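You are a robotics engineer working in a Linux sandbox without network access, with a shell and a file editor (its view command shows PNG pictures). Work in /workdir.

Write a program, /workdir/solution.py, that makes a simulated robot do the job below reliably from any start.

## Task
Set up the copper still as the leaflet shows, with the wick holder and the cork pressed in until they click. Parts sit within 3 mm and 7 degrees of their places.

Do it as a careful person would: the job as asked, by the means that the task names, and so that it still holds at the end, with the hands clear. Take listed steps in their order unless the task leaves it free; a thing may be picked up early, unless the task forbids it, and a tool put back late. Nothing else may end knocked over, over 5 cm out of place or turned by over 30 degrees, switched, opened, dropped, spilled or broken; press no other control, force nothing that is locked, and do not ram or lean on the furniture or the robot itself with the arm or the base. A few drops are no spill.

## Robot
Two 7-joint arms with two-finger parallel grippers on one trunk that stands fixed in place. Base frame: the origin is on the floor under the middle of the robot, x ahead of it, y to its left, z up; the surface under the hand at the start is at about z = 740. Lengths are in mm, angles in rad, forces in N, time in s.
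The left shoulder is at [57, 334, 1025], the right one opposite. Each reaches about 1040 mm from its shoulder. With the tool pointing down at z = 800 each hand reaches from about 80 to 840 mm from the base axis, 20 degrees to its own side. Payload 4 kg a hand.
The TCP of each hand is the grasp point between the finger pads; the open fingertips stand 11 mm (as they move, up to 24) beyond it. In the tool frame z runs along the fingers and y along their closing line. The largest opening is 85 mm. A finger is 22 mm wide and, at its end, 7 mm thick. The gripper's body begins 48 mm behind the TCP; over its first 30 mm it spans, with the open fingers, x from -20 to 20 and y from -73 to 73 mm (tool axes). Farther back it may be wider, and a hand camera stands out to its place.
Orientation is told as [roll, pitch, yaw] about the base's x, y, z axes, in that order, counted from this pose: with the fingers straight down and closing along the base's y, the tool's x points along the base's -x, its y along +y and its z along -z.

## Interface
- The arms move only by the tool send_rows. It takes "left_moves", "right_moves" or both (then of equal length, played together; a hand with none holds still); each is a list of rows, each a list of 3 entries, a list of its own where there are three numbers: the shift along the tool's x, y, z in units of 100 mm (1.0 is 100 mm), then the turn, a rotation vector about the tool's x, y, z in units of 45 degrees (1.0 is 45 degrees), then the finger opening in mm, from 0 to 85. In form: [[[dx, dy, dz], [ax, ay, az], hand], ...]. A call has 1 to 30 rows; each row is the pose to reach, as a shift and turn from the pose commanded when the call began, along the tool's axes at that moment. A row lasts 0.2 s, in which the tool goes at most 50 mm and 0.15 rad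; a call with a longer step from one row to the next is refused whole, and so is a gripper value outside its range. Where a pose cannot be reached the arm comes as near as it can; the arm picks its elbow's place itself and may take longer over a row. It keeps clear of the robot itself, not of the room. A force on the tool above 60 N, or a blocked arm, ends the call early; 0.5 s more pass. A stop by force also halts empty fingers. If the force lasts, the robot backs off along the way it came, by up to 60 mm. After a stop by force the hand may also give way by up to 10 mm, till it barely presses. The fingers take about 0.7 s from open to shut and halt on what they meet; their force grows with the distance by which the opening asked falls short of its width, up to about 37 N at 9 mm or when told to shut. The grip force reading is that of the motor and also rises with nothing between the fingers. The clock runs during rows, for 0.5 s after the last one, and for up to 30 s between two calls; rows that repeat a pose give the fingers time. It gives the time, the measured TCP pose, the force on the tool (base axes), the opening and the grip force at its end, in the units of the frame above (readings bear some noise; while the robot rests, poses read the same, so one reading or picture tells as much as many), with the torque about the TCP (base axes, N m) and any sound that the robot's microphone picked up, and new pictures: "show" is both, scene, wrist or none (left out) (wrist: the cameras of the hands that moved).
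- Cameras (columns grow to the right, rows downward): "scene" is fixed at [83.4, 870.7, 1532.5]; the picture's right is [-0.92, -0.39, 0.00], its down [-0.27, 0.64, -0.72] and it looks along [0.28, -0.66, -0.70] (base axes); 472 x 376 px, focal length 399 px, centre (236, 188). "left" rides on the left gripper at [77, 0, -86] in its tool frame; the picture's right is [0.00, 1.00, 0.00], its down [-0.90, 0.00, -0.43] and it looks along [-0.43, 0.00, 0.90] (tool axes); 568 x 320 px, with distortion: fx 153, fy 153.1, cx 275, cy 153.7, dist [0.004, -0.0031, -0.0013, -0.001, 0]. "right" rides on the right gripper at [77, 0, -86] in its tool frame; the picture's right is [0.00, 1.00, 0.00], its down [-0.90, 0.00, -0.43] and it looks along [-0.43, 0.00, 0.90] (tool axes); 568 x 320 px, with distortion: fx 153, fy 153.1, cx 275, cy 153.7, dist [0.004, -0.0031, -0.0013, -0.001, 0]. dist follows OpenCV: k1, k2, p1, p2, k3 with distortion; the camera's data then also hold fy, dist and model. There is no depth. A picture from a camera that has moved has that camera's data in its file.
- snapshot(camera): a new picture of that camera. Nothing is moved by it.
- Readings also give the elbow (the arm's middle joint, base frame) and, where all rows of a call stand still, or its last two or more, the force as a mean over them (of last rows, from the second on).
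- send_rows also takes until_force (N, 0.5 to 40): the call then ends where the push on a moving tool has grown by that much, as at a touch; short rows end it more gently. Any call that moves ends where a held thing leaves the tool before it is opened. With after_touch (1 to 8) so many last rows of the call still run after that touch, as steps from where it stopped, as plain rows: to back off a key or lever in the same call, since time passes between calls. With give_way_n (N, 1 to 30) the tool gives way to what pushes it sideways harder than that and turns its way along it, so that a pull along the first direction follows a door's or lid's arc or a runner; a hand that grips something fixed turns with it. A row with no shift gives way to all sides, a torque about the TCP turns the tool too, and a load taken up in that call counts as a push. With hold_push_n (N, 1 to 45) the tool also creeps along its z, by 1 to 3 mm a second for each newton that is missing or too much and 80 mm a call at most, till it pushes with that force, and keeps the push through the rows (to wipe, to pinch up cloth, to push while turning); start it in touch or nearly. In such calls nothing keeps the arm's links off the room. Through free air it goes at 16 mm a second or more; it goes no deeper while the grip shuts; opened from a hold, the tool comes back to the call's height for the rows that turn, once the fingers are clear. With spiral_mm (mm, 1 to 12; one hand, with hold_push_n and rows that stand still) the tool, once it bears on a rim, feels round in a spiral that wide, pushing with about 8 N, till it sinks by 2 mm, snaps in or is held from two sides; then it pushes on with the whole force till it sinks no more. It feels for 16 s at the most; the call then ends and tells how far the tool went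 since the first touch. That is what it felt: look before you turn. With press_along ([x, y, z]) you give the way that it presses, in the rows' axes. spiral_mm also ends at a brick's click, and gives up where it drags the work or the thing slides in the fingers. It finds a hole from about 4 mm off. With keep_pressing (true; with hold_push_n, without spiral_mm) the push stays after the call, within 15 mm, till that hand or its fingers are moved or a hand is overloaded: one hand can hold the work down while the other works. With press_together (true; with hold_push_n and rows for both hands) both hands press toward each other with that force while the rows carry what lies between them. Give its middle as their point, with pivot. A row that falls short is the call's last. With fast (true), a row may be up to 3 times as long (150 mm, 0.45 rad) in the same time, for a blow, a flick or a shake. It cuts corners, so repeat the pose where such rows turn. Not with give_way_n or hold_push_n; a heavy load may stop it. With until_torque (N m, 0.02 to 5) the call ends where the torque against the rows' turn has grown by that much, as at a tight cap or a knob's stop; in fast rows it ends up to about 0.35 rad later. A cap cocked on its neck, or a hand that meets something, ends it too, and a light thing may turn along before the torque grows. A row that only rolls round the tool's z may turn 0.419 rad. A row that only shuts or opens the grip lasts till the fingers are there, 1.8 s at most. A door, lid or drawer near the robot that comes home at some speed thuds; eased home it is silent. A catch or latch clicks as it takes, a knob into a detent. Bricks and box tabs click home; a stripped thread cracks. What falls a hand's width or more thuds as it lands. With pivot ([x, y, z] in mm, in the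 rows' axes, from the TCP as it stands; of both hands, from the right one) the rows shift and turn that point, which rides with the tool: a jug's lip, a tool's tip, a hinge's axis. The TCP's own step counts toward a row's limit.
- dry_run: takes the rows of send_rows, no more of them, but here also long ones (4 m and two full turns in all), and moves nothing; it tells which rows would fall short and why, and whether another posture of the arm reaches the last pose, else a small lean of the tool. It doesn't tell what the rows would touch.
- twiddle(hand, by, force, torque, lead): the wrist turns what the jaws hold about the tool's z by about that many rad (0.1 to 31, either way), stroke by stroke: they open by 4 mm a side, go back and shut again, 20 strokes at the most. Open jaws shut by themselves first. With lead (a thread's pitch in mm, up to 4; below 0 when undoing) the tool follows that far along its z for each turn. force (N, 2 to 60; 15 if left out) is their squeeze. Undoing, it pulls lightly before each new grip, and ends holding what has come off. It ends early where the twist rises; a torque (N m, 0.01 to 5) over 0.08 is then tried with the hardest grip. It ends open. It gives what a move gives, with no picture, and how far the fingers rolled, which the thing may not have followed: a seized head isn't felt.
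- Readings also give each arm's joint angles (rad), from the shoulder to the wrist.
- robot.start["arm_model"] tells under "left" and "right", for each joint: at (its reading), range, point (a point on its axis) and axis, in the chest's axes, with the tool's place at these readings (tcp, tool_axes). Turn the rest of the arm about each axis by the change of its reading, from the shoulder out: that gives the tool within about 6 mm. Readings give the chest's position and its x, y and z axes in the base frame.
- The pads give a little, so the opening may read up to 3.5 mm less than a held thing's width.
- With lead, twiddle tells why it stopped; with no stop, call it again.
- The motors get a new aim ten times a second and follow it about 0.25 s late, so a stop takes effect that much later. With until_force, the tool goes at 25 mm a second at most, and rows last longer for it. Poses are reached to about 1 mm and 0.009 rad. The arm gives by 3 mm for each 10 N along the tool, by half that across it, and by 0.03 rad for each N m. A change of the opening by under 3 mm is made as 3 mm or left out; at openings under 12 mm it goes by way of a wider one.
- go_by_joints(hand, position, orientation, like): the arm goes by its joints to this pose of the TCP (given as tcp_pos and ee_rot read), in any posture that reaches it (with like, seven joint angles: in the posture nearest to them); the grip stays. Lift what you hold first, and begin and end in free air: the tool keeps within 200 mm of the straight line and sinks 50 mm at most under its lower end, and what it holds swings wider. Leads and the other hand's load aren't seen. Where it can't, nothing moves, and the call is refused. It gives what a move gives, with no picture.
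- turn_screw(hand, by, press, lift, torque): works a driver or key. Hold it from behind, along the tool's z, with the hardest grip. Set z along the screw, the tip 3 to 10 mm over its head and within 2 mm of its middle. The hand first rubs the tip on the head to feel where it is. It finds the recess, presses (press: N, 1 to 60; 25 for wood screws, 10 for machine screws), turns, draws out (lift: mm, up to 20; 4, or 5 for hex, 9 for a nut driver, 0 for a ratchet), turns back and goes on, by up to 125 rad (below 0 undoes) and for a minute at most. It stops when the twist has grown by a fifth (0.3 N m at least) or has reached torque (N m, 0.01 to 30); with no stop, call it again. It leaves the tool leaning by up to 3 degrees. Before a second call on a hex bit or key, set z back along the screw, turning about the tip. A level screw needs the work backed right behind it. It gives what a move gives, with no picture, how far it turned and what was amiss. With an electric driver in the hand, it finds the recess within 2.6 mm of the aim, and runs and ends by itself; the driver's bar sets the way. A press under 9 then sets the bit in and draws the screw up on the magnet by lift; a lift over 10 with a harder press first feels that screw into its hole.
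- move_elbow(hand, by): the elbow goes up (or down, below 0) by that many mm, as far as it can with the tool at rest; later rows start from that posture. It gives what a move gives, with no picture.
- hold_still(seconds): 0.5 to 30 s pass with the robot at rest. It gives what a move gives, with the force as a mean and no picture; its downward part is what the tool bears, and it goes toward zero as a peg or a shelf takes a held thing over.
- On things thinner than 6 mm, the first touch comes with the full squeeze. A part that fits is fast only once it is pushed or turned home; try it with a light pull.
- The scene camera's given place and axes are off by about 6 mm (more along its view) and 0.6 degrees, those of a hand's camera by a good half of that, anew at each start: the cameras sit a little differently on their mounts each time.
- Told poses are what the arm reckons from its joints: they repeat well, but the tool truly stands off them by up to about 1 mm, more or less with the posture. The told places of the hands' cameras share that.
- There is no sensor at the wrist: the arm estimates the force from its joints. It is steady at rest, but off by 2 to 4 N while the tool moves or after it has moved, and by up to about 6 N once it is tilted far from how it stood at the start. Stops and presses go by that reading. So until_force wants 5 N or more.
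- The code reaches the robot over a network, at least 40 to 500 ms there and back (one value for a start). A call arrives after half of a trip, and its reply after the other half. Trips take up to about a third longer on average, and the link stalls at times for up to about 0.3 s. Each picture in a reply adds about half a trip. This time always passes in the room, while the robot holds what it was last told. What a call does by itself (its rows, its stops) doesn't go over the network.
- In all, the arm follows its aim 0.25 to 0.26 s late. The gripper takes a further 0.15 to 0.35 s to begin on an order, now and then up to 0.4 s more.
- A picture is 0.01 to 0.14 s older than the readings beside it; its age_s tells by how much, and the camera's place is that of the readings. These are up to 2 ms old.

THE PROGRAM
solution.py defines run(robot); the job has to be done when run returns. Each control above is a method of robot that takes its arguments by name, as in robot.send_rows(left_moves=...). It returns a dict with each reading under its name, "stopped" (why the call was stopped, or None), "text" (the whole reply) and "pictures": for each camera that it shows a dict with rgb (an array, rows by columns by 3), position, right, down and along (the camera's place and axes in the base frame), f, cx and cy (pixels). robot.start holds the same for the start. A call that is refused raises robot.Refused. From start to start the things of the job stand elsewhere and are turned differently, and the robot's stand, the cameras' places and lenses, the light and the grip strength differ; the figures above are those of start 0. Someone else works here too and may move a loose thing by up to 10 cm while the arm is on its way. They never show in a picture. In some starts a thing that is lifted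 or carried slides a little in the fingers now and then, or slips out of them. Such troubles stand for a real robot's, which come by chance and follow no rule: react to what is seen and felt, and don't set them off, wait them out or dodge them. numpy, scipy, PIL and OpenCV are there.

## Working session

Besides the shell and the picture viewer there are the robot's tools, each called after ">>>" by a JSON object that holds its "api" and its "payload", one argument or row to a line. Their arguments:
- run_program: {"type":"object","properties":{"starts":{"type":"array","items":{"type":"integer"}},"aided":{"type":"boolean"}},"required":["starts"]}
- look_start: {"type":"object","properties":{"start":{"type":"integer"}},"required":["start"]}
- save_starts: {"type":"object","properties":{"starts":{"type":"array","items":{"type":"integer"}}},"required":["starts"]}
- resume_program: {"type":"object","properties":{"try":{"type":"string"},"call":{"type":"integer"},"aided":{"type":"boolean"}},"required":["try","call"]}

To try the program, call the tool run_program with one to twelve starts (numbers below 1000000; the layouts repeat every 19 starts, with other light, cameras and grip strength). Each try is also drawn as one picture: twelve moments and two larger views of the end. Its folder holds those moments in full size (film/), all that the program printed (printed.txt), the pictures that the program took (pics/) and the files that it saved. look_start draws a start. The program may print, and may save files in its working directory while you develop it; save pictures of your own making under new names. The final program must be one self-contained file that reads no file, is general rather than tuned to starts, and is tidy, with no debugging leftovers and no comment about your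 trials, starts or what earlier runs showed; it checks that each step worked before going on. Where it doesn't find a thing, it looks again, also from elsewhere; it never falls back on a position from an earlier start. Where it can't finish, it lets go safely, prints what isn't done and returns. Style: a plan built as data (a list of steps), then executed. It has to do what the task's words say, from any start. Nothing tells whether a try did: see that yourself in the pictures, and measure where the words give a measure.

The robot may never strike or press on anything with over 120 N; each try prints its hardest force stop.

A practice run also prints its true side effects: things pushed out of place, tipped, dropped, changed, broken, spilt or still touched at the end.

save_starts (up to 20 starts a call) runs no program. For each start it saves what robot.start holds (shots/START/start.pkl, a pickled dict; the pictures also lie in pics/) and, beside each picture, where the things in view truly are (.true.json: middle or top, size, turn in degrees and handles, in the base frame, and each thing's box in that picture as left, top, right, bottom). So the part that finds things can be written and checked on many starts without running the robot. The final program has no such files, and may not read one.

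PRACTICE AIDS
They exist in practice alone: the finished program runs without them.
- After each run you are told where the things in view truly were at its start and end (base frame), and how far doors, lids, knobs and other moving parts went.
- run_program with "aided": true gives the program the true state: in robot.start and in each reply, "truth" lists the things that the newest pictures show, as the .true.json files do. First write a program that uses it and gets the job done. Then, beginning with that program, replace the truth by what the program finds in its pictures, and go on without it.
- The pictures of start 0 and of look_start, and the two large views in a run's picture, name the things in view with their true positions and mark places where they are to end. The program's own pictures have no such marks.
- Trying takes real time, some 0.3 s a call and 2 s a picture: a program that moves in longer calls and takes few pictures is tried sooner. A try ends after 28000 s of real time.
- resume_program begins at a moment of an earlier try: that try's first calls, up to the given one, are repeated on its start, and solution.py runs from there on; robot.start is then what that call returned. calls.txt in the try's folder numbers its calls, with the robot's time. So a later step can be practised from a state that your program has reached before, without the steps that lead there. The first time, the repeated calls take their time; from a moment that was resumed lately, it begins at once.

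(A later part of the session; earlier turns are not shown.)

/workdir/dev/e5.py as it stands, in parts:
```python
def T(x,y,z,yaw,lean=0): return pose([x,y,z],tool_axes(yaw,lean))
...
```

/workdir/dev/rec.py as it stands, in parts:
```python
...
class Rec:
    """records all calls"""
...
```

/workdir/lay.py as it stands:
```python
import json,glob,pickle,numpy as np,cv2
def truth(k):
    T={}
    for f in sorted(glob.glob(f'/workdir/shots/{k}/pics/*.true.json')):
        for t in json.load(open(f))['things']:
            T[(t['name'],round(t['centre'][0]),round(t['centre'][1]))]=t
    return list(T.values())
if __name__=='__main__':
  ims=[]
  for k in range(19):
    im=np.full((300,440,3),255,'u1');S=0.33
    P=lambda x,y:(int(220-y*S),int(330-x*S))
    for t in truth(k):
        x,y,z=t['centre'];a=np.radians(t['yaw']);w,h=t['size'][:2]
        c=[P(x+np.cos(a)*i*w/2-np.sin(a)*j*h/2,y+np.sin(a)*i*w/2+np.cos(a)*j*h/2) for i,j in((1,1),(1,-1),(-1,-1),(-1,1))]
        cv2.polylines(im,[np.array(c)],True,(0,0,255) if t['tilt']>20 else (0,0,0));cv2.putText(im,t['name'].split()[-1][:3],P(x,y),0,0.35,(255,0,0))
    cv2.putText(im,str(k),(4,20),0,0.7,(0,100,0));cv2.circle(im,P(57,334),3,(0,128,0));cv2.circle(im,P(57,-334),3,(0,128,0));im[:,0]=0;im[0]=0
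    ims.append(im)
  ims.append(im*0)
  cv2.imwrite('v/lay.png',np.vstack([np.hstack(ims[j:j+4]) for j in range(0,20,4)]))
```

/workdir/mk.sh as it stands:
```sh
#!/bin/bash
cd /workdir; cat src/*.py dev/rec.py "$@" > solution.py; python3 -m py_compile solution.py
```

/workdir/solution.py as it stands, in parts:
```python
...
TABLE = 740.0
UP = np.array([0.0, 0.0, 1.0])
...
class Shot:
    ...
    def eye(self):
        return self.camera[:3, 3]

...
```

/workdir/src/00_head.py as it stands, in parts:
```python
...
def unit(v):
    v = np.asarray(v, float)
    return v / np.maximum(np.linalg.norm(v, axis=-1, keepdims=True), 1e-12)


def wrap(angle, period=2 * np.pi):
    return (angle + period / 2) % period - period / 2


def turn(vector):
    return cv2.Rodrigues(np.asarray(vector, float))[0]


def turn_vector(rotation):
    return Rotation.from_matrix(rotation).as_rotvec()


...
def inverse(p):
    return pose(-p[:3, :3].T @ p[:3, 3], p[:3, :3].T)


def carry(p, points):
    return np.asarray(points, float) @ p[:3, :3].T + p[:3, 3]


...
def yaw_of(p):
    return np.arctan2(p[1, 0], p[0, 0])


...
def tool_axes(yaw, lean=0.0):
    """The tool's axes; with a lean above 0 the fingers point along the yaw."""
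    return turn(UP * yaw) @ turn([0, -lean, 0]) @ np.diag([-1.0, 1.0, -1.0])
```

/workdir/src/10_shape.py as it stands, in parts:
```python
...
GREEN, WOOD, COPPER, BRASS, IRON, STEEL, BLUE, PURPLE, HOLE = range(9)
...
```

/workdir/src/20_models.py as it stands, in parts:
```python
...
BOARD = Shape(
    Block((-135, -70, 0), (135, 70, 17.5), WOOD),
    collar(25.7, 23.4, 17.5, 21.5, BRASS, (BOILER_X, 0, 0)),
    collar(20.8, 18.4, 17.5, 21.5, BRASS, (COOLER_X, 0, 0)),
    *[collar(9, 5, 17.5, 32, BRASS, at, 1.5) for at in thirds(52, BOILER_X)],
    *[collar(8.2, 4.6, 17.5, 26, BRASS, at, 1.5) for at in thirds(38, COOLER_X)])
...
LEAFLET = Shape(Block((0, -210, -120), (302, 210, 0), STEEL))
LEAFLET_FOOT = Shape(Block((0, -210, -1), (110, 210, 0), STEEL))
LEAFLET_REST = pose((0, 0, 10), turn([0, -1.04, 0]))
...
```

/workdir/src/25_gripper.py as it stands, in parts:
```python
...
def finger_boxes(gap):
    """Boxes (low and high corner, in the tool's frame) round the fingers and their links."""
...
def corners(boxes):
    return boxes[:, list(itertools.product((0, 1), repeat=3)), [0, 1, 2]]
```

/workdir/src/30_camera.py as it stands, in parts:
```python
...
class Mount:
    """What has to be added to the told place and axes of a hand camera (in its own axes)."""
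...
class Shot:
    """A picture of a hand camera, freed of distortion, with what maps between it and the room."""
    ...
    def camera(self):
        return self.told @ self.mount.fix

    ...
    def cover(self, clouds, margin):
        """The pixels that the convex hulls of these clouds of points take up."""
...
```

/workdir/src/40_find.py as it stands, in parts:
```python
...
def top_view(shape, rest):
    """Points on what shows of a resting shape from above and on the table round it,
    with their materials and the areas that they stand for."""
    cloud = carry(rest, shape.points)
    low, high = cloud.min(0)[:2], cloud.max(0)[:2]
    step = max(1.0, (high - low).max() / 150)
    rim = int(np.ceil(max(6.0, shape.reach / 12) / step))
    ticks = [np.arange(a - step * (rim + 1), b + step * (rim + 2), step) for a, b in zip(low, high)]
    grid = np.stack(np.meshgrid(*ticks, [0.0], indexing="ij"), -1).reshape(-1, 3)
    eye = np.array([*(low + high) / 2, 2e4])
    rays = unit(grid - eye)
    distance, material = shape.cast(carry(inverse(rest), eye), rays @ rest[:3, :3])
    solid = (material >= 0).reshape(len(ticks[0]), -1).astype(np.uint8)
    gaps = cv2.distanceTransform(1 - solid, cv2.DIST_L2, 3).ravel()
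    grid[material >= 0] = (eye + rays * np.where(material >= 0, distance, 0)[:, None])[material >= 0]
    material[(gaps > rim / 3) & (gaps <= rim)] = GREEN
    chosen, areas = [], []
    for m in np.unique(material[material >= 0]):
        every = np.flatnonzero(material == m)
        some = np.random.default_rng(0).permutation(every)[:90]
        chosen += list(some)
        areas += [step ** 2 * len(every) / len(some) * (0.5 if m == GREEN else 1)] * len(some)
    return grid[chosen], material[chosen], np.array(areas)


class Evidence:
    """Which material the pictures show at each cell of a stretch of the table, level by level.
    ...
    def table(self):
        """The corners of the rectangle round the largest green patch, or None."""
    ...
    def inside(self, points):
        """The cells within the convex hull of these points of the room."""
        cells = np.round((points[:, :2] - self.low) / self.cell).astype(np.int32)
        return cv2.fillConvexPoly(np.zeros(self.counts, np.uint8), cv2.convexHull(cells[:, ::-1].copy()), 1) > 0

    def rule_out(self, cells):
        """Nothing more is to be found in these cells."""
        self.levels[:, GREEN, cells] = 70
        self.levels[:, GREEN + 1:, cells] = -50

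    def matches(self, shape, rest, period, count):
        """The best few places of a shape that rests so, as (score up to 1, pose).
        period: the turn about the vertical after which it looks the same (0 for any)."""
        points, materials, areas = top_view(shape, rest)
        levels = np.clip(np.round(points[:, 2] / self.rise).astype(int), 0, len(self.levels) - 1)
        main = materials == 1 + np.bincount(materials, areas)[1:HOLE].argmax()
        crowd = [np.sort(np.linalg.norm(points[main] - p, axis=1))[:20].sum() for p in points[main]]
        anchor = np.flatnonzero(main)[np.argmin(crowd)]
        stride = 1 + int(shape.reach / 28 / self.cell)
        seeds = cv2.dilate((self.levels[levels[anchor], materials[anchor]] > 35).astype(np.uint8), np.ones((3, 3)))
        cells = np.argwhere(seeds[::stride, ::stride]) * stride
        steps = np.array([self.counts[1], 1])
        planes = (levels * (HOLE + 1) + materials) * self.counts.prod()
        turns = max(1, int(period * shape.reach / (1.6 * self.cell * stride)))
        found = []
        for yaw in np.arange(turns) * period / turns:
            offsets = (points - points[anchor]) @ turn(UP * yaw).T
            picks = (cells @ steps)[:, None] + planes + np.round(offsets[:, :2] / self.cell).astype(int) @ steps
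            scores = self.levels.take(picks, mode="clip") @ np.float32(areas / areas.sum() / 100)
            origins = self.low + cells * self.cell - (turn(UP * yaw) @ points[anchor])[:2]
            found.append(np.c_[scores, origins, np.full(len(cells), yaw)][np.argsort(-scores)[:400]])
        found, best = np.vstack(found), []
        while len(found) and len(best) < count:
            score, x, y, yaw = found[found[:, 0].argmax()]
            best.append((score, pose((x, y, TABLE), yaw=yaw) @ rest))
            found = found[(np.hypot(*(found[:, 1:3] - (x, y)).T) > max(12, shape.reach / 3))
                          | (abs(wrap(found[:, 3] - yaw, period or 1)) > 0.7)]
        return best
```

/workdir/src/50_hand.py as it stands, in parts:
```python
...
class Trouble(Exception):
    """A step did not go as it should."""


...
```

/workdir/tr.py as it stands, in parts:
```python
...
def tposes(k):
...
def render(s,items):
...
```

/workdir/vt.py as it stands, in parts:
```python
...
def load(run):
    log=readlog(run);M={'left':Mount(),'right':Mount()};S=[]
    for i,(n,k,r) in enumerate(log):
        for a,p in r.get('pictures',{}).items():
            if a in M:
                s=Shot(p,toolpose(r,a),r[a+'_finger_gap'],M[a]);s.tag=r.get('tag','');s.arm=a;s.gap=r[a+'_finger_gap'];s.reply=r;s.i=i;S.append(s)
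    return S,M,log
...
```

View /workdir/v/a.png

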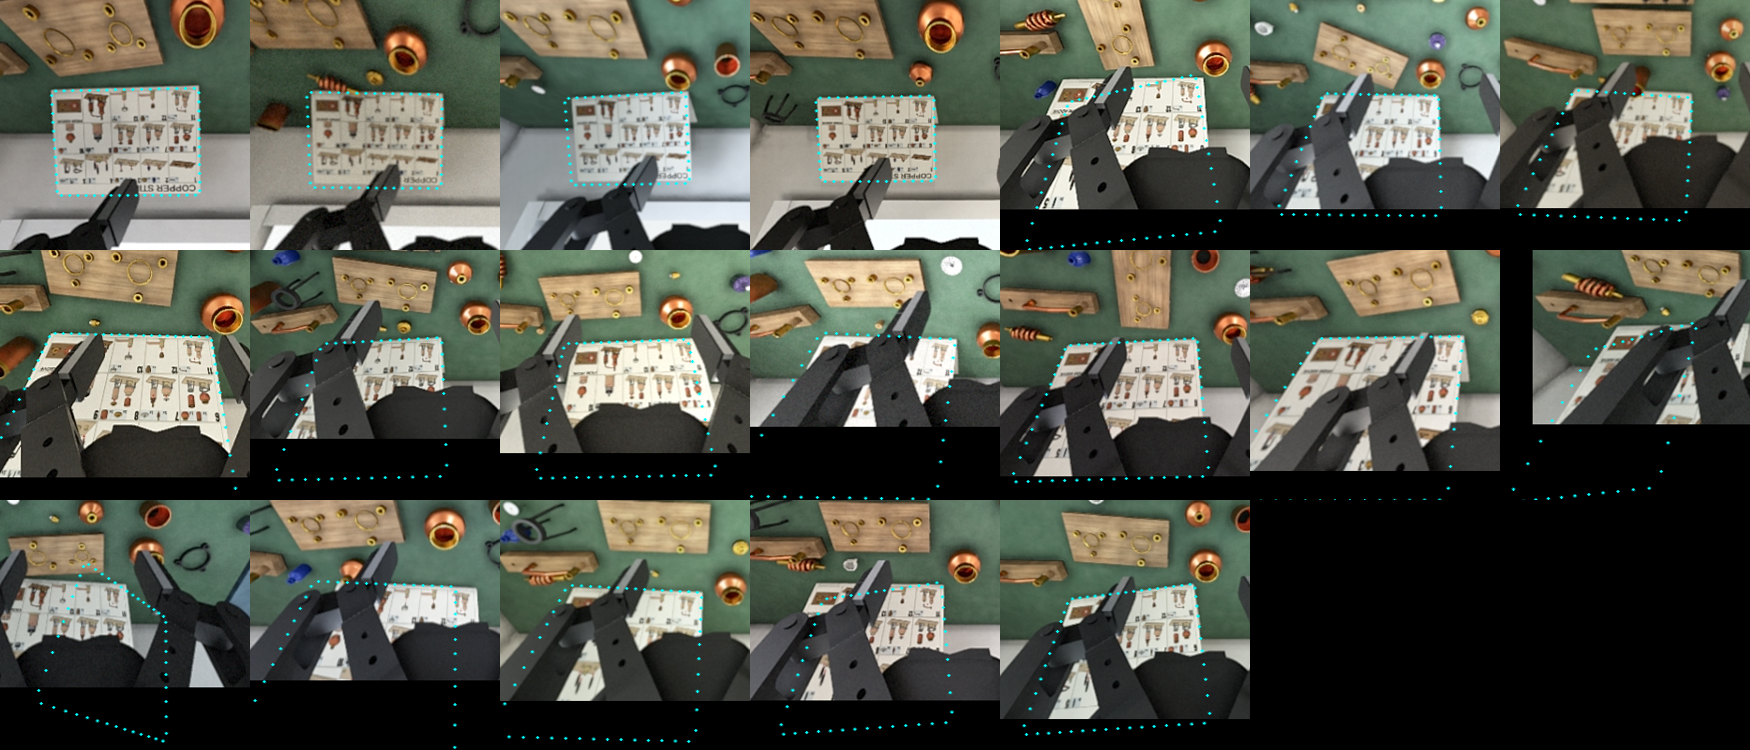

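```bash
cd /workdir
python3 - <<'E'
s=open('src/40_find.py').read()
s=s.replace('''        areas += [step ** 2 * len(every) / len(some) * (0.5 if m == GREEN else 1)] * len(some)
    return grid[chosen], material[chosen], np.array(areas)''','''        shares += [(0.35 if m == GREEN else 0.65 * len(every) / solid.sum()) / len(some)] * len(some)
    return grid[chosen], material[chosen], np.array(shares)''').replace("chosen, areas = [], []","chosen, shares = [], []")
s=s.replace("with their materials and the areas that they stand for","with their materials and their shares in the whole")
s=s.replace("points, materials, areas = top_view","points, materials, shares = top_view").replace("np.bincount(materials, areas)","np.bincount(materials, shares)").replace("np.float32(areas / areas.sum() / 100)","np.float32(shares / 100)")
open('src/40_find.py','w').write(s)
E
cat > src/50_room.py <<'E'


# ---------------------------------------------------------------- the room

FAR = 30.0      # clearances are not told apart beyond this


class Trouble(Exception):
    """A step did not go as it should."""


class Obstacle:
    """Points to keep away from, by a margin more than from others."""

    def __init__(self, points, margin=0.0):
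        self.points, self.margin = np.asarray(points, np.float32), margin
        self.low, self.high = self.points.min(0) - margin, self.points.max(0) + margin

    def near(self, low, high):
        return (self.low < high + FAR).all() and (self.high > low - FAR).all()


class Thing:
    """A shape at its place in the room."""

    def __init__(self, name, shape, place, margin=0.0):
        self.name, self.shape, self.margin = name, shape, margin
        self.put(place)

    def put(self, place):
        self.pose, self.middle = place, carry(place, self.shape.middle)
        self.body = Obstacle(carry(place, self.shape.points), self.margin)


def box_clearance(boxes, points):
    """The least distance from boxes to points, below 0 where a point is inside one."""
    points = points[((points > boxes[:, 0].min(0) - FAR) & (points < boxes[:, 1].max(0) + FAR)).all(1)]
    if not len(points):
        return FAR
    outside = [np.abs(points[:, k, None] - boxes[:, :, k].mean(1)) - np.ptp(boxes[:, :, k], axis=1) / 2
               for k in range(3)]
    return np.maximum(np.maximum(outside[0], outside[1]), outside[2]).min()


class Room:
    """The table, the walls to its right and behind it, and the things on it that are not in a hand."""

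    def __init__(self, table):
        self.table, self.things = table, {}
        self.floor = TABLE + 280      # all that has not been found yet is taken to be lower than this
        sides = [(a + b) / 2 for a, b in zip(table, np.roll(table, 1, axis=0))]
        outward = unit(sides - table.mean(0))
        self.walls = [(outward[i], outward[i] @ sides[i]) for i in (outward[:, 1].argmin(), outward[:, 0].argmax())]

    def add(self, thing):
        self.things[thing.name] = thing
        return thing

    def bodies(self, skip=()):
        return [thing.body for thing in self.things.values() if thing not in skip]

    def within(self, point, margin=0.0):
        return cv2.pointPolygonTest(self.table.astype(np.float32), tuple(map(float, point[:2])), True) >= margin

    def wall_clearance(self, points):
        sill = np.where(points[:, 2] > TABLE + 230, 28, 8)
        return min((offset - points[:, :2] @ normal - sill).min() for normal, offset in self.walls)

    def clearance(self, tool, boxes, obstacles):
        """How far boxes that ride with the tool stay from the table, the walls and these obstacles."""
        points = carry(tool, corners(boxes).reshape(-1, 3))
        low, high, back = points.min(0), points.max(0), inverse(tool).astype(np.float32)
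        least = min(FAR, 3 * (low[2] - self.floor), self.wall_clearance(points))
        for obstacle in obstacles:
            if least > 0 and obstacle.near(low, high):
                local = obstacle.points @ back[:3, :3].T + back[:3, 3]
                grown = np.float32(boxes + [[-obstacle.margin], [obstacle.margin]])
                least = min(least, box_clearance(grown, local))
        return least

    def arm_clearance(self, spine, obstacles, radius=52.0):
        """The same for an arm that runs through these points."""
        least = min(FAR, self.wall_clearance(spine) - radius)
        for start, end in zip(spine, spine[1:]):
            low, high, along = np.minimum(start, end) - radius, np.maximum(start, end) + radius, end - start
            for obstacle in obstacles:
                if obstacle.near(low, high):
                    offsets = obstacle.points - start
                    offsets -= np.outer(np.clip(offsets @ along / (along @ along), 0, 1), along)
                    least = min(least, np.sqrt((offsets ** 2).sum(1).min()) - radius - obstacle.margin)
        return least
E
rm src/50_hand.py; cat > src/60_hand.py <<'E'


# ---------------------------------------------------------------- arms

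WRIST = np.array([0.0, 0.0, -310.0])      # where the wrist's axes meet, in the tool's frame
ROOMY = 10.0                              # the clearance that is kept on the way
LEEWAY = 0.2                              # the angle that is kept from the joints' ends


class Dropped(Trouble):
    """What the hand held has left it."""


class Chain:
    """An arm's joints, to foresee its postures."""

    def __init__(self, model, chest):
        self.rest, self.limits = np.array(model["at"]), np.array(model["range"])
        self.points, self.axes = np.array(model["point"]) + chest, unit(model["axis"])
        self.tool = pose(np.array(model["tcp"]) + chest, np.array(model["tool_axes"]).T)
        self.shoulder = np.r_[self.points[0, :2], self.points[1, 2]]
        self.upper, self.lower = np.linalg.norm(self.points[[3, 5]] - self.points[[1, 3]], axis=1)

    def forward(self, joints):
        """The tool's pose, and a point on each joint's axis with that axis."""
        rotation, shift, points, axes = np.eye(3), np.zeros(3), [], []
        for point, axis, angle in zip(self.points, self.axes, joints - self.rest):
            points.append(rotation @ point + shift)
            axes.append(rotation @ axis)
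            rotation = rotation @ turn(axis * angle)
            shift = points[-1] - rotation @ point
        return pose(shift, rotation) @ self.tool, np.array(points), np.array(axes)

    def spine(self, joints):
        return self.forward(joints)[1][[1, 3, 5, 6]]

    def in_reach(self, goal):
        return 265 < np.linalg.norm(carry(goal, WRIST) - self.shoulder) < self.upper + self.lower - 16

    def step(self, joints, goal, free=1.0):
        """The least change of the free joints that brings the tool to a goal close by, or None."""
        for _ in range(10):
            tool, points, axes = self.forward(joints)
            miss = np.r_[(goal[:3, 3] - tool[:3, 3]) / 300, cv2.Rodrigues(goal[:3, :3] @ tool[:3, :3].T)[0][:, 0]]
            if np.linalg.norm(miss) < 3e-3:
                return joints
            rates = np.vstack([np.cross(axes, tool[:3, 3] - points).T / 300, axes.T]) * free
            change = rates.T @ np.linalg.solve(rates @ rates.T + 1e-4 * np.eye(6), miss)
            joints = joints + change / max(1, 2 * np.abs(change).max())
        return None

    def posture(self, goal):
        """The joints that bring the tool to the goal with the elbow straight up, or None."""
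        if not self.in_reach(goal):
            return None
        out = carry(goal, WRIST) - self.shoulder
        a, b, c = self.upper, self.lower, np.linalg.norm(out)
        pitch = np.arccos(out[2] / c) - np.arccos((a * a + c * c - b * b) / (2 * a * c))
        bend = np.arccos((c * c - a * a - b * b) / (2 * a * b))
        point = np.arctan2(goal[:2, 2] @ unit(out[:2]), goal[2, 2]) % (2 * np.pi)
        joints = np.array([np.arctan2(out[1], out[0]) * self.axes[0, 2], pitch, 0, bend, 0, point - pitch - bend, 0])
        tool, _, axes = self.forward(joints)
        joints[6] = np.arctan2(np.cross(tool[:3, 0], goal[:3, 0]) @ axes[6], tool[:3, 0] @ goal[:3, 0])
        joints = self.step(joints, goal, np.arange(7) != 2)
        return None if joints is None else wrap(joints)

    def leeway(self, joints):
        """The least angle that is left to any joint's end; a stretched elbow or wrist counts as one."""
        if joints is None:
            return -1.0
        return min((joints - self.limits[:, 0]).min(), (self.limits[:, 1] - joints).min(),
                   joints[3] - 0.15, joints[5] - 0.1)


def between(start, goal, pace, swing=0.14):
    """Evenly spaced poses after the start up to the goal, at most a pace and a swing apart."""
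    shift, spin = goal[:3, 3] - start[:3, 3], turn_vector(goal[:3, :3] @ start[:3, :3].T)
    count = max(1, int(np.ceil(max(np.linalg.norm(shift) / pace, np.linalg.norm(spin) / swing))))
    return [pose(start[:3, 3] + shift * s, turn(spin * s) @ start[:3, :3])
            for s in np.arange(1, count + 1) / count]


def sweep(start, goal, corners_on_way, yaw, pace):
    """Poses from the start over some points to the goal, resting a row at each of them.  The tool turns
    on the legs that are not upright, going round the vertical by the given yaw."""
    points = np.array([start[:3, 3], *corners_on_way, goal[:3, 3]])
    legs = np.diff(points, axis=0)
    level = np.linalg.norm(legs[:, :2], axis=1) + 1e-3 * (np.arange(len(legs)) == len(legs) // 2)
    marks = np.r_[0, np.cumsum(level) / level.sum()]
    lean = turn_vector(turn(-UP * yaw) @ goal[:3, :3] @ start[:3, :3].T)
    poses = []
    for point, leg, first, last in zip(points, legs, marks, marks[1:]):
        count = np.ceil(max(np.linalg.norm(leg) / pace, (last - first) * np.linalg.norm(UP * yaw + lean) / 0.125))
        for s in np.arange(1, count + 1) / max(count, 1):
            share = first + s * (last - first)
            poses.append(pose(point + s * leg, turn(UP * yaw * share) @ turn(lean * share) @ start[:3, :3]))
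        poses += poses[-1:] * (count > 0)
    return poses[:-1] or [goal]


class Link:
    """The robot, and the newest of its readings."""

    def __init__(self, robot):
        self.robot, self.readings = robot, robot.start

    def call(self, control, **arguments):
        try:
            reply = getattr(self.robot, control)(**arguments)
        except self.robot.Refused as reason:
            raise Trouble(f"{control} was refused: {reason}") from reason
        if "left_tcp_pos" in reply:
            self.readings = reply
        return reply


class Hand:
    """One arm with its gripper and camera.  It moves only while the other one is parked."""

    def __init__(self, link, name):
        self.link, self.name, self.mount = link, name, Mount()
        self.side = 1 if name == "left" else -1
        self.chain = Chain(link.readings["arm_model"][name], np.array(link.readings["chest position"]))
        self.aim, self.opening = self.pose, 85.0
        self.room = self.other = self.load = self.hold = None
        self.home = pose((345, 55 + 345 * self.side, 1070), tool_axes(self.side * np.pi / 2))
        spine = np.vstack([self.chain.spine(self.chain.posture(self.home)), self.home[:3, 3]])
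        self.parked = Obstacle([*np.vstack([np.linspace(a, b, 12) for a, b in zip(spine, spine[1:])]),
                                *carry(self.home, [(50, 0, -90), (50, 0, -160), (0, 25, -60), (0, -25, -60)])], 55)
        self.foot = Obstacle(self.chain.shoulder + np.outer(np.arange(-300, 30, 30), UP), 60)
        self.at_home = False

    def reading(self, what):
        return np.array(self.link.readings[f"{self.name}_{what}"], float)

    @property
    def pose(self):
        return pose(self.reading("tcp_pos"),
                    Rotation.from_euler("xyz", self.reading("ee_rot")).as_matrix() @ tool_axes(0))

    @property
    def gap(self):
        return float(self.reading("finger_gap"))

    # -- what is in the way

    def boxes(self, gap=None):
        """Boxes round the hand at this opening; if none is given, as it is, with its load."""
        boxes = [finger_boxes(self.gap if gap is None else gap), HAND_BOXES]
        if gap is None and self.load:
            points = self.load.shape.points
            for slab in np.array_split(carry(self.hold, points[np.argsort(points[:, 2])]), 3):
                boxes.append([[slab.min(0), slab.max(0)]])
        return np.vstack(boxes)

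    def clearance(self, tool, boxes, skip=()):
        return self.room.clearance(tool, boxes, [*self.room.bodies(skip), self.other.parked, self.other.foot, self.foot])

    def ease(self, joints):
        """The leeway of a posture; below 0 if the arm comes too near to something in it."""
        leeway = self.chain.leeway(joints)
        if leeway > 0 and self.room.arm_clearance(self.chain.spine(joints), [*self.room.bodies(), self.other.parked]) < 5:
            return -1.0
        return leeway

    def passable(self, poses):
        """Whether the hand can go through these poses from where it is."""
        boxes, joints = self.boxes(), self.reading("joint angles")
        if not all(map(self.chain.in_reach, poses[2:])):
            return False
        fine = [p for a, b in zip([self.aim, *poses], poses) for p in between(a, b, 2 * ROOMY)]
        at_first = self.clearance(self.aim, boxes)
        if any(self.clearance(p, boxes) < min(ROOMY, at_first - 1 + 2 * i) for i, p in enumerate(fine)):
            return False
        least = min(LEEWAY / 2, self.ease(joints) - 0.02)
        for p in poses:
            joints = self.chain.step(joints, p)
            if joints is None or self.ease(joints) < least:
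                return False
        return True

    def route(self, goal, patience=0):
        """Rows that lead to the goal, as low and as short as there is room for, or None."""
        there = self.chain.posture(goal)
        if there is None:
            return None
        here, start = self.reading("joint angles"), self.aim
        swing = [q[0] * self.chain.axes[0, 2] - q[6] * (self.chain.axes[6] @ self.chain.tool[:3, 2])
                 + q[2] * self.chain.axes[0, 2] for q in (here, there)]
        sideways = [np.arctan2(p[1, 1], p[0, 1]) for p in (start, goal)]
        yaw = swing[1] - swing[0] + wrap(sideways[1] - sideways[0] - swing[1] + swing[0])
        a, b = start[:3, 3], goal[:3, 3]
        top = max(a[2], b[2])
        ways = [[]] + [[(*a[:2], top + up), (*b[:2], top + up)] for up in (0, 35, 70, 120, 180)]
        chance = np.random.default_rng(0)
        detours = []
        for _ in range(patience):
            bearing, out = self.side * chance.uniform(-1.1, 0.5), chance.uniform(300, 580)
            hub = (*(self.chain.shoulder[:2] + out * np.array([np.cos(bearing), np.sin(bearing)])),
                   chance.uniform(860, 1130))
            detours.append([a + UP * chance.choice([0, 30, 70]), hub, b + UP * chance.choice([0, 30, 70])])
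        detours.sort(key=lambda way: np.linalg.norm(np.diff([a, *way, b], axis=0), axis=1).sum())
        for way in ways + detours:
            poses = sweep(start, goal, way, yaw, 36 if self.load else 46)
            if self.passable(poses):
                return poses
        return None

    # -- moving

    def send(self, poses, **options):
        """One call of rows.  Returns the reply; "done" in it tells that no stop or limit cut it short."""
        steps = [inverse(self.aim) @ p for p in poses]
        rows = [[(s[:3, 3] / 100).tolist(), (turn_vector(s[:3, :3]) / (np.pi / 4)).tolist(), float(self.opening)]
                for s in steps]
        reply = self.link.call("send_rows", **{f"{self.name}_moves": rows}, **options)
        reply["done"] = not reply["stopped"] and "out of reach" not in reply["text"]
        self.aim = poses[-1] if reply["done"] and "hold_push_n" not in options else self.pose
        self.at_home = False
        if self.load and "left the tool" in (reply["stopped"] or ""):
            raise Dropped(f"the {self.load.name} slipped out of the fingers")
        return reply

    def follow(self, poses):
        for first in range(0, len(poses), 23):
            reply = self.send(poses[first:first + 23])
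            if not reply["done"]:
                raise Trouble(f"the {self.name} arm was stopped: {reply['stopped'] or 'out of reach'}")

    def go(self, goal, pace=40.0):
        """Straight to a pose close by."""
        self.follow(between(self.aim, goal, pace))

    def settle_elbow(self, goal):
        """By the joints to the goal, with the elbow straight up."""
        turned_by = Rotation.from_matrix(goal[:3, :3] @ tool_axes(0)).as_euler("xyz")
        reply = self.link.call("go_by_joints", hand=self.name, position=goal[:3, 3].tolist(),
                               orientation=turned_by.tolist(), like=self.chain.posture(goal).tolist())
        self.aim = self.pose if reply["stopped"] else goal

    def travel(self, goal, poses=None):
        """To any pose in free air."""
        self.other.park()
        poses = poses or self.route(goal, 60)
        if not poses:
            raise Trouble(f"the {self.name} arm finds no free way")
        self.follow(poses)
        if abs(self.reading("joint angles")[2]) > 0.5 and self.clearance(goal, self.boxes()) > 2 * ROOMY:
            self.settle_elbow(goal)

    def park(self):
        if not self.at_home:
            self.follow(self.route(self.home, 100) or between(self.aim, self.home, 20))
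            self.settle_elbow(self.home)
            self.at_home = True

    def grip(self, opening):
        self.opening = opening
        return self.send([self.aim])

    # -- looking

    def look(self):
        reply = self.link.call("snapshot", camera=self.name)
        shot = Shot(reply["pictures"][self.name], self.pose, self.gap, self.mount)
        if self.load:
            shot.blind |= shot.cover([carry(shot.tool @ self.hold, self.load.shape.points)], 2)
        return shot

    def look_at(self, target, distance, slant=0.0, facing=None):
        """A picture of a point from about that distance, along a line about that far off the vertical,
        if it can be had.  facing: the yaw that the line should have."""
        self.other.park()
        options = []
        for yaw, far, off, steep in itertools.product(
                np.arange(12) * np.pi / 6 + (facing or 0), (1, 1.25, 1.6, 2.1),
                (-0.05, 0.12) if self.load else (-0.15, -0.45, 0.1), {slant, -slant, 0.3, -0.3, 0.6, -0.6, 0.9}):
            axes = tool_axes(yaw, steep + off)
            line = turn(UP * yaw) @ (np.sin(steep), 0, -np.cos(steep))
            tool = pose(target - far * distance * line - axes @ CAMERA_AT, axes)
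            cost = (2.5 * np.log(far) + 3.5 * abs(abs(steep) - slant) + 0.5 * abs(off + 0.1) + 0.3 * abs(steep + off)
                    + np.linalg.norm(tool[:3, 3] - self.aim[:3, 3]) / 600
                    + (0.12 * (3 - np.trace(axes.T @ self.aim[:3, :3])) if facing is None
                       else 1.2 * abs(wrap(yaw + np.pi * (steep < 0) - facing))))
            if self.chain.in_reach(tool):
                options.append((cost, tool))
        boxes, tries = self.boxes(), 0
        for _, tool in sorted(options, key=lambda option: option[0]):
            if self.clearance(tool, boxes) > ROOMY + 2 and self.ease(self.chain.posture(tool)) > LEEWAY + 0.1:
                poses, tries = self.route(tool, 10), tries + 1
                if poses:
                    self.travel(tool, poses)
                    return self.look()
                if tries > 12:
                    break
        raise Trouble(f"the {self.name} camera can't get a view")
E
cat > src/70_survey.py <<'E'


# ---------------------------------------------------------------- getting to know the table

ON_TABLE = np.array([1, 1, 0, 0, 0, 0])
TURNING = np.array([0, 0, 0, 0, 0, 1])


def best_fit(evidence, shots, shape, rest, period, outline=None, count=4):
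    """Of a large shape's likeliest places the one where its edges fit best, as (quality, pose)."""
    found = [(0.0, None)]
    for score, place in evidence.matches(shape, rest, period, count):
        place, support = fit(outline or shape, place, shots, 15 * ON_TABLE + 0.1 * TURNING, spreads=(4, 3, 2, 1.5, 1))
        found.append((score + support, place))
    return max(found, key=lambda pair: pair[0])


class Crew:
    """Both hands, and what is known of the room."""

    def __init__(self, robot):
        self.link = Link(robot)
        self.hands = [Hand(self.link, "left"), Hand(self.link, "right")]
        self.hands[0].other, self.hands[1].other = self.hands[::-1]
        self.room = None

    def nearest(self, point):
        return sorted(self.hands, key=lambda hand: np.linalg.norm(point[:2] - hand.chain.shoulder[:2]))

    def overview(self):
        """Finds the table, the leaflet and the board from high above."""
        shots = [hand.look() for hand in self.hands]
        for hand in self.hands:
            hand.settle_elbow(hand.home)
            hand.at_home = True
            shots.append(hand.look())
        for slant in (0.6, 0.9, 0.3):
            self.know_table(Evidence(shots, (0, -1000), (1400, 1100), 6, 0).table())
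            middle = self.room.table.mean(0)
            for hand in self.hands:
                shots.append(hand.look_at(np.r_[middle + (120, 130 * hand.side), TABLE + 60], 450, slant, -0.4 * hand.side))
            evidence = Evidence(shots, (0, -1000), (1400, 1100), 6, 110)
            self.know_table(evidence.table())
            evidence.rule_out(~evidence.inside(self.room.table))
            upright, leaflet = best_fit(evidence, shots, LEAFLET_FOOT, pose(yaw=-0.7) @ LEAFLET_REST, 1.4, LEAFLET)
            flat, board = best_fit(evidence, shots, BOARD, np.eye(4), 2 * np.pi)
            print("overview", self.room.table.min(0).round(), self.room.table.max(0).round(), round(upright, 2), leaflet[:2, 3].round(), round(flat, 2), board[:2, 3].round(), round(np.degrees(yaw_of(board))))  # DEV
            if min(upright, flat) > 0.8:
                self.room.add(Thing("leaflet", LEAFLET, leaflet, 8))
                self.room.add(Thing("board", BOARD, board))
                self.room.floor = TABLE + 100
                return
        raise Trouble("the board or the leaflet is not to be seen")

    def know_table(self, table):
        if table is None:
            raise Trouble("the table is not to be seen")
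        self.room = Room(table)
        for hand in self.hands:
            hand.room = self.room

    def calibrate(self, hand):
        """Corrects how the hand's camera sits, by views of the board from several sides."""
        board = self.room.things["board"]
        bearing = np.arctan2(*(board.middle - hand.chain.shoulder)[1::-1])
        shots = [hand.look_at(board.middle, 210, slant, bearing + hand.side * yaw)
                 for yaw, slant in ((0.6, 0.7), (1.6, 0.15), (3.0, 0.0), (4.4, 0.3), (5.5, 0.55))]
        fits = []
        for flip in (0, np.pi):
            hand.mount.fix = np.eye(4)
            place, _ = fit(BOARD, board.pose @ pose(yaw=flip), shots, 10 * ON_TABLE + 0.05 * TURNING, spreads=(6, 4, 3))
            place, support = fit(BOARD, place, shots, 10 * ON_TABLE + 0.05 * TURNING, mount=hand.mount,
                                 spreads=(4, 3, 2, 1.5, 1, 1, 0.7))
            fits.append((support, place, hand.mount.fix))
        support, place, hand.mount.fix = max(fits, key=lambda result: result[0])
        print("calibrate", [round(f[0], 2) for f in fits], place[:2, 3].round(1), hand.mount.fix[:3, 3].round(1), np.degrees(turn_vector(hand.mount.fix[:3, :3])).round(2))  # DEV
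        board.put(place)
        return shots

    def scan(self, hand):
        """Pictures from above of the hand's half of the table."""
        low, high = self.room.table.min(0), self.room.table.max(0)
        leaflet, shots = self.room.things["leaflet"], []
        for column, y in enumerate((low[1] + high[1]) / 2 + hand.side * np.array([95, 290, 485])):
            for x in (low[0] + np.array([90, 275, 460]))[::1 if column % 2 else -1]:
                target = np.array([x, y, TABLE + 20])
                behind, beside, _ = carry(inverse(pose(leaflet.pose[:3, 3], yaw=yaw_of(leaflet.pose))), target)
                if abs(beside) < 210 and behind > -40:
                    target[0] -= behind + 40
                shots.append(hand.look_at(target, 235))
        return shots
E
cat > dev/e6.py <<'E'
def run(robot):
    t0=_time.process_time();rec=Rec(robot);c=Crew(rec)
    rec.tag='over';c.overview()
    for h in c.hands[::-1]:
        rec.tag='cal';c.calibrate(h);rec.tag='scan';c.scan(h)
    _pk.dump(({h.name:h.mount.fix for h in c.hands},c.room.table,{k:t.pose for k,t in c.room.things.items()}),open('room.pkl','wb'))
    print('cpu',round(_time.process_time()-t0))
E
./mk.sh dev/e6.py; python3 - <<'E'
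from vt import *
import types
for k in (0,13):
    st=pickle.load(open(f'shots/{k}/start.pkl','rb'));r=types.SimpleNamespace(start=st);c=Crew(r)
    for h in c.hands:
        print(h.chain.axes[0],h.chain.axes[6]@h.chain.tool[:3,2],h.chain.upper,h.chain.lower,h.chain.posture(h.home),carry(inverse(h.chain.tool),h.chain.points[5]))
        for yaw in(1,3,-1): 
            q=h.chain.posture(pose([500,50,850],tool_axes(yaw,0.4)));print('  ',q)
        q=h.chain.posture(h.home);T=h.home
        for j in (0,2,4,6):
            d=np.zeros(7);d[j]=0.01;print('  dyaw',j,turn_vector(h.chain.forward(q+d)[0][:3,:3]@T[:3,:3].T)[2]*100,end='')
        print()
E
```

```text
[ 0.  0. -1.] 1.000000005 420.8158385802511 314.46071296745475 [-0.24 -0.03  0.    1.81 -0.    1.36  1.82] [  -0.13    0.1  -309.5 ]
   [0.79 0.75 0.   1.49 0.46 1.04 1.09]
   [ 0.49  0.97  0.    1.02 -0.13  1.53 -0.31]
   [ 0.44  0.55  0.    1.92 -0.59  0.38 -2.06]
  dyaw 0 -0.9999448493614387  dyaw 2 0.9995102507107796  dyaw 4 -0.20919328051607383  dyaw 6 -0.9999448493614363
[0. 0. 1.] -1.0000010399994592 420.75685377662006 314.5002543719161 [ 0.13 -0.05  0.    1.83 -0.    1.36  1.44] [  -0.17   -0.15 -309.5 ]
   [ 0.64  0.64  0.    1.74 -0.36  0.41 -2.47]
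   [ 0.57  1.06  0.    0.82 -0.26  1.57 -0.67]
   [0.91 0.91 0.   1.15 0.4  1.25 1.07]
  dyaw 0 0.9999471372965036  dyaw 2 -0.9989646652361781  dyaw 4 0.20817688570818824  dyaw 6 0.9999471372961092
[ 0.  0. -1.] 1.0000008649996257 420.82978744380716 314.42851333808767 [-0.25 -0.03  0.    1.82 -0.    1.36  1.82] [   0.1     0.16 -309.5 ]
   [0.79 0.75 0.   1.49 0.46 1.04 1.09]
   [ 0.49  0.97  0.    1.03 -0.13  1.53 -0.31]
   [ 0.44  0.55  0.    1.92 -0.59  0.38 -2.06]
  dyaw 0 -0.9999299405984975  dyaw 2 0.9995059955399461  dyaw 4 -0.20955916461383728  dyaw 6 -0.9999299405984473
[0. 0. 1.] -1.0000027399962463 420.79129030910315 314.3669670941908 [ 0.14 -0.05  0.    1.83 -0.    1.36  1.44] [  -0.08   -0.15 -309.5 ]
   [ 0.64  0.64  0.    1.75 -0.36  0.41 -2.47]
   [ 0.57  1.06  0.    0.82 -0.26  1.57 -0.67]
   [0.91 0.91 0.   1.15 0.4  1.25 1.07]
  dyaw 0 0.9999470304989115  dyaw 2 -0.9989534939896102  dyaw 4 0.20912716387119124  dyaw 6 0.9999470304985466
```

```bash
cd /workdir; python3 - <<'E'
s=open('src/60_hand.py').read()
s=s.replace('''        swing = [q[0] * self.chain.axes[0, 2] - q[6] * (self.chain.axes[6] @ self.chain.tool[:3, 2])
                 + q[2] * self.chain.axes[0, 2] for q in (here, there)]
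        sideways = [np.arctan2(p[1, 1], p[0, 1]) for p in (start, goal)]
        yaw = swing[1] - swing[0] + wrap(sideways[1] - sideways[0] - swing[1] + swing[0])
''','''        swing = (there - here) @ (1, 0, -1, 0, 0, 0, 1) * self.chain.axes[0, 2]      # roughly the turn about the vertical
        yaw = swing + wrap(np.arctan2(*goal[1::-1, 1]) - np.arctan2(*start[1::-1, 1]) - swing)
''')
open('src/60_hand.py','w').write(s)
E
cat > fake.py <<'E'
from vt import *
class Fake:
    class Refused(Exception): pass
    def __init__(f,k):
        s=f.start=pickle.load(open(f'/workdir/shots/{k%19}/start.pkl','rb'));f.r=dict(s);f.n=0;f.t=0
        f.ch={n:Chain(s['arm_model'][n],np.array(s['chest position'])) for n in('left','right')};f.q={n:f.ch[n].rest.copy() for n in f.ch};f.aim={n:f.ch[n].tool for n in f.ch}
    def set(f,n,P,g=None):
        f.aim[n]=P;f.r=dict(f.r);f.r.update({n+'_tcp_pos':P[:3,3].tolist(),n+'_ee_rot':Rotation.from_matrix(P[:3,:3]@tool_axes(0)).as_euler('xyz').tolist(),n+'_joint angles':f.q[n].tolist()})
        if g is not None: f.r[n+'_finger_gap']=g
    def send_rows(f,**k):
        f.n+=1
        for n in f.ch:
            if n+'_moves' not in k: continue
            A=L=f.aim[n];assert len(k[n+'_moves'])<=30;f.t+=.8+.2*len(k[n+'_moves'])
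            for d,a,g in k[n+'_moves']:
                P=A@pose(np.array(d)*100,turn(np.array(a)*np.pi/4));q=f.ch[n].step(f.q[n],P)
                D=inverse(L)@P;assert np.linalg.norm(D[:3,3])<=50 and np.linalg.norm(turn_vector(D[:3,:3]))<=.15,D;L=P
                if f.ch[n].leeway(q)<0: print('LEEWAY',n,P[:3,3].round(),q)
                if q is not None: f.q[n]=q
            f.set(n,P,g)
        return dict(f.r)
    def go_by_joints(f,hand,position,orientation,like):
        f.n+=1;f.t+=2;f.q[hand]=np.array(like);f.set(hand,pose(position,Rotation.from_euler('xyz',orientation).as_matrix()@tool_axes(0)));return dict(f.r)
    def snapshot(f,camera): f.n+=1;f.t+=.5;return {'pictures':f.start['pictures'],'text':''}
E
cat > t8.py <<'E'
from fake import *
from tr import tposes
for k in range(0,19,2):
    f=Fake(k);c=Crew(f);t=time.time()
    S=[h.look() for h in c.hands];c.know_table(Evidence(S,(0,-1000),(1400,1100),6,0).table())
    for h in c.hands: h.settle_elbow(h.home);h.at_home=True
    mid=c.room.table.mean(0);out=[]
    for h in c.hands: s=h.look_at(np.r_[mid+(120,130*h.side),800],450,0.6,-0.4*h.side);out.append(h.aim[:3,3].round().tolist())
    c.room.add(Thing('leaflet',LEAFLET,pose((c.room.table.min(0)[0]+450,mid[1],740))@LEAFLET_REST,8));c.room.add(Thing('board',BOARD,tposes(k)[0][2]));c.room.floor=840
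    for h in c.hands[::-1]:
        board=c.room.things['board'];bearing=np.arctan2(*(board.middle-h.chain.shoulder)[1::-1])
        for yaw,slant in ((0.6, 0.7), (1.6, 0.15), (3.0, 0.0), (4.4, 0.3), (5.5, 0.55)): h.look_at(board.middle,210,slant,bearing+h.side*yaw);out.append(round(h.reading('joint angles')[6],1))
        c.scan(h)
    print(k,f.n,round(f.t),round(time.time()-t,1),*out)
E
python3 t8.py
```

```text
Traceback (most recent call last):
  File "/workdir/t8.py", line 8, in <module>
    for h in c.hands: s=h.look_at(np.r_[mid+(120,130*h.side),800],450,0.6,-0.4*h.side);out.append(h.aim[:3,3].round().tolist())
                        ~~~~~~~~~^^^^^^^^^^^^^^^^^^^^^^^^^^^^^^^^^^^^^^^^^^^^^^^^^^^^^
  File "/workdir/src/60_hand.py", line 288, in look_at
    poses, tries = self.route(tool, 10), tries + 1
                   ~~~~~~~~~~^^^^^^^^^^
  File "/workdir/src/60_hand.py", line 202, in route
    poses = sweep(start, goal, way, yaw, 36 if self.load else 46)
  File "/workdir/src/60_hand.py", line 97, in sweep
    poses += poses[-1:] * (count > 0)
             ~~~~~~~~~~~^~~~~~~~~~~~~
TypeError: can't multiply sequence by non-int of type 'numpy.bool'
```

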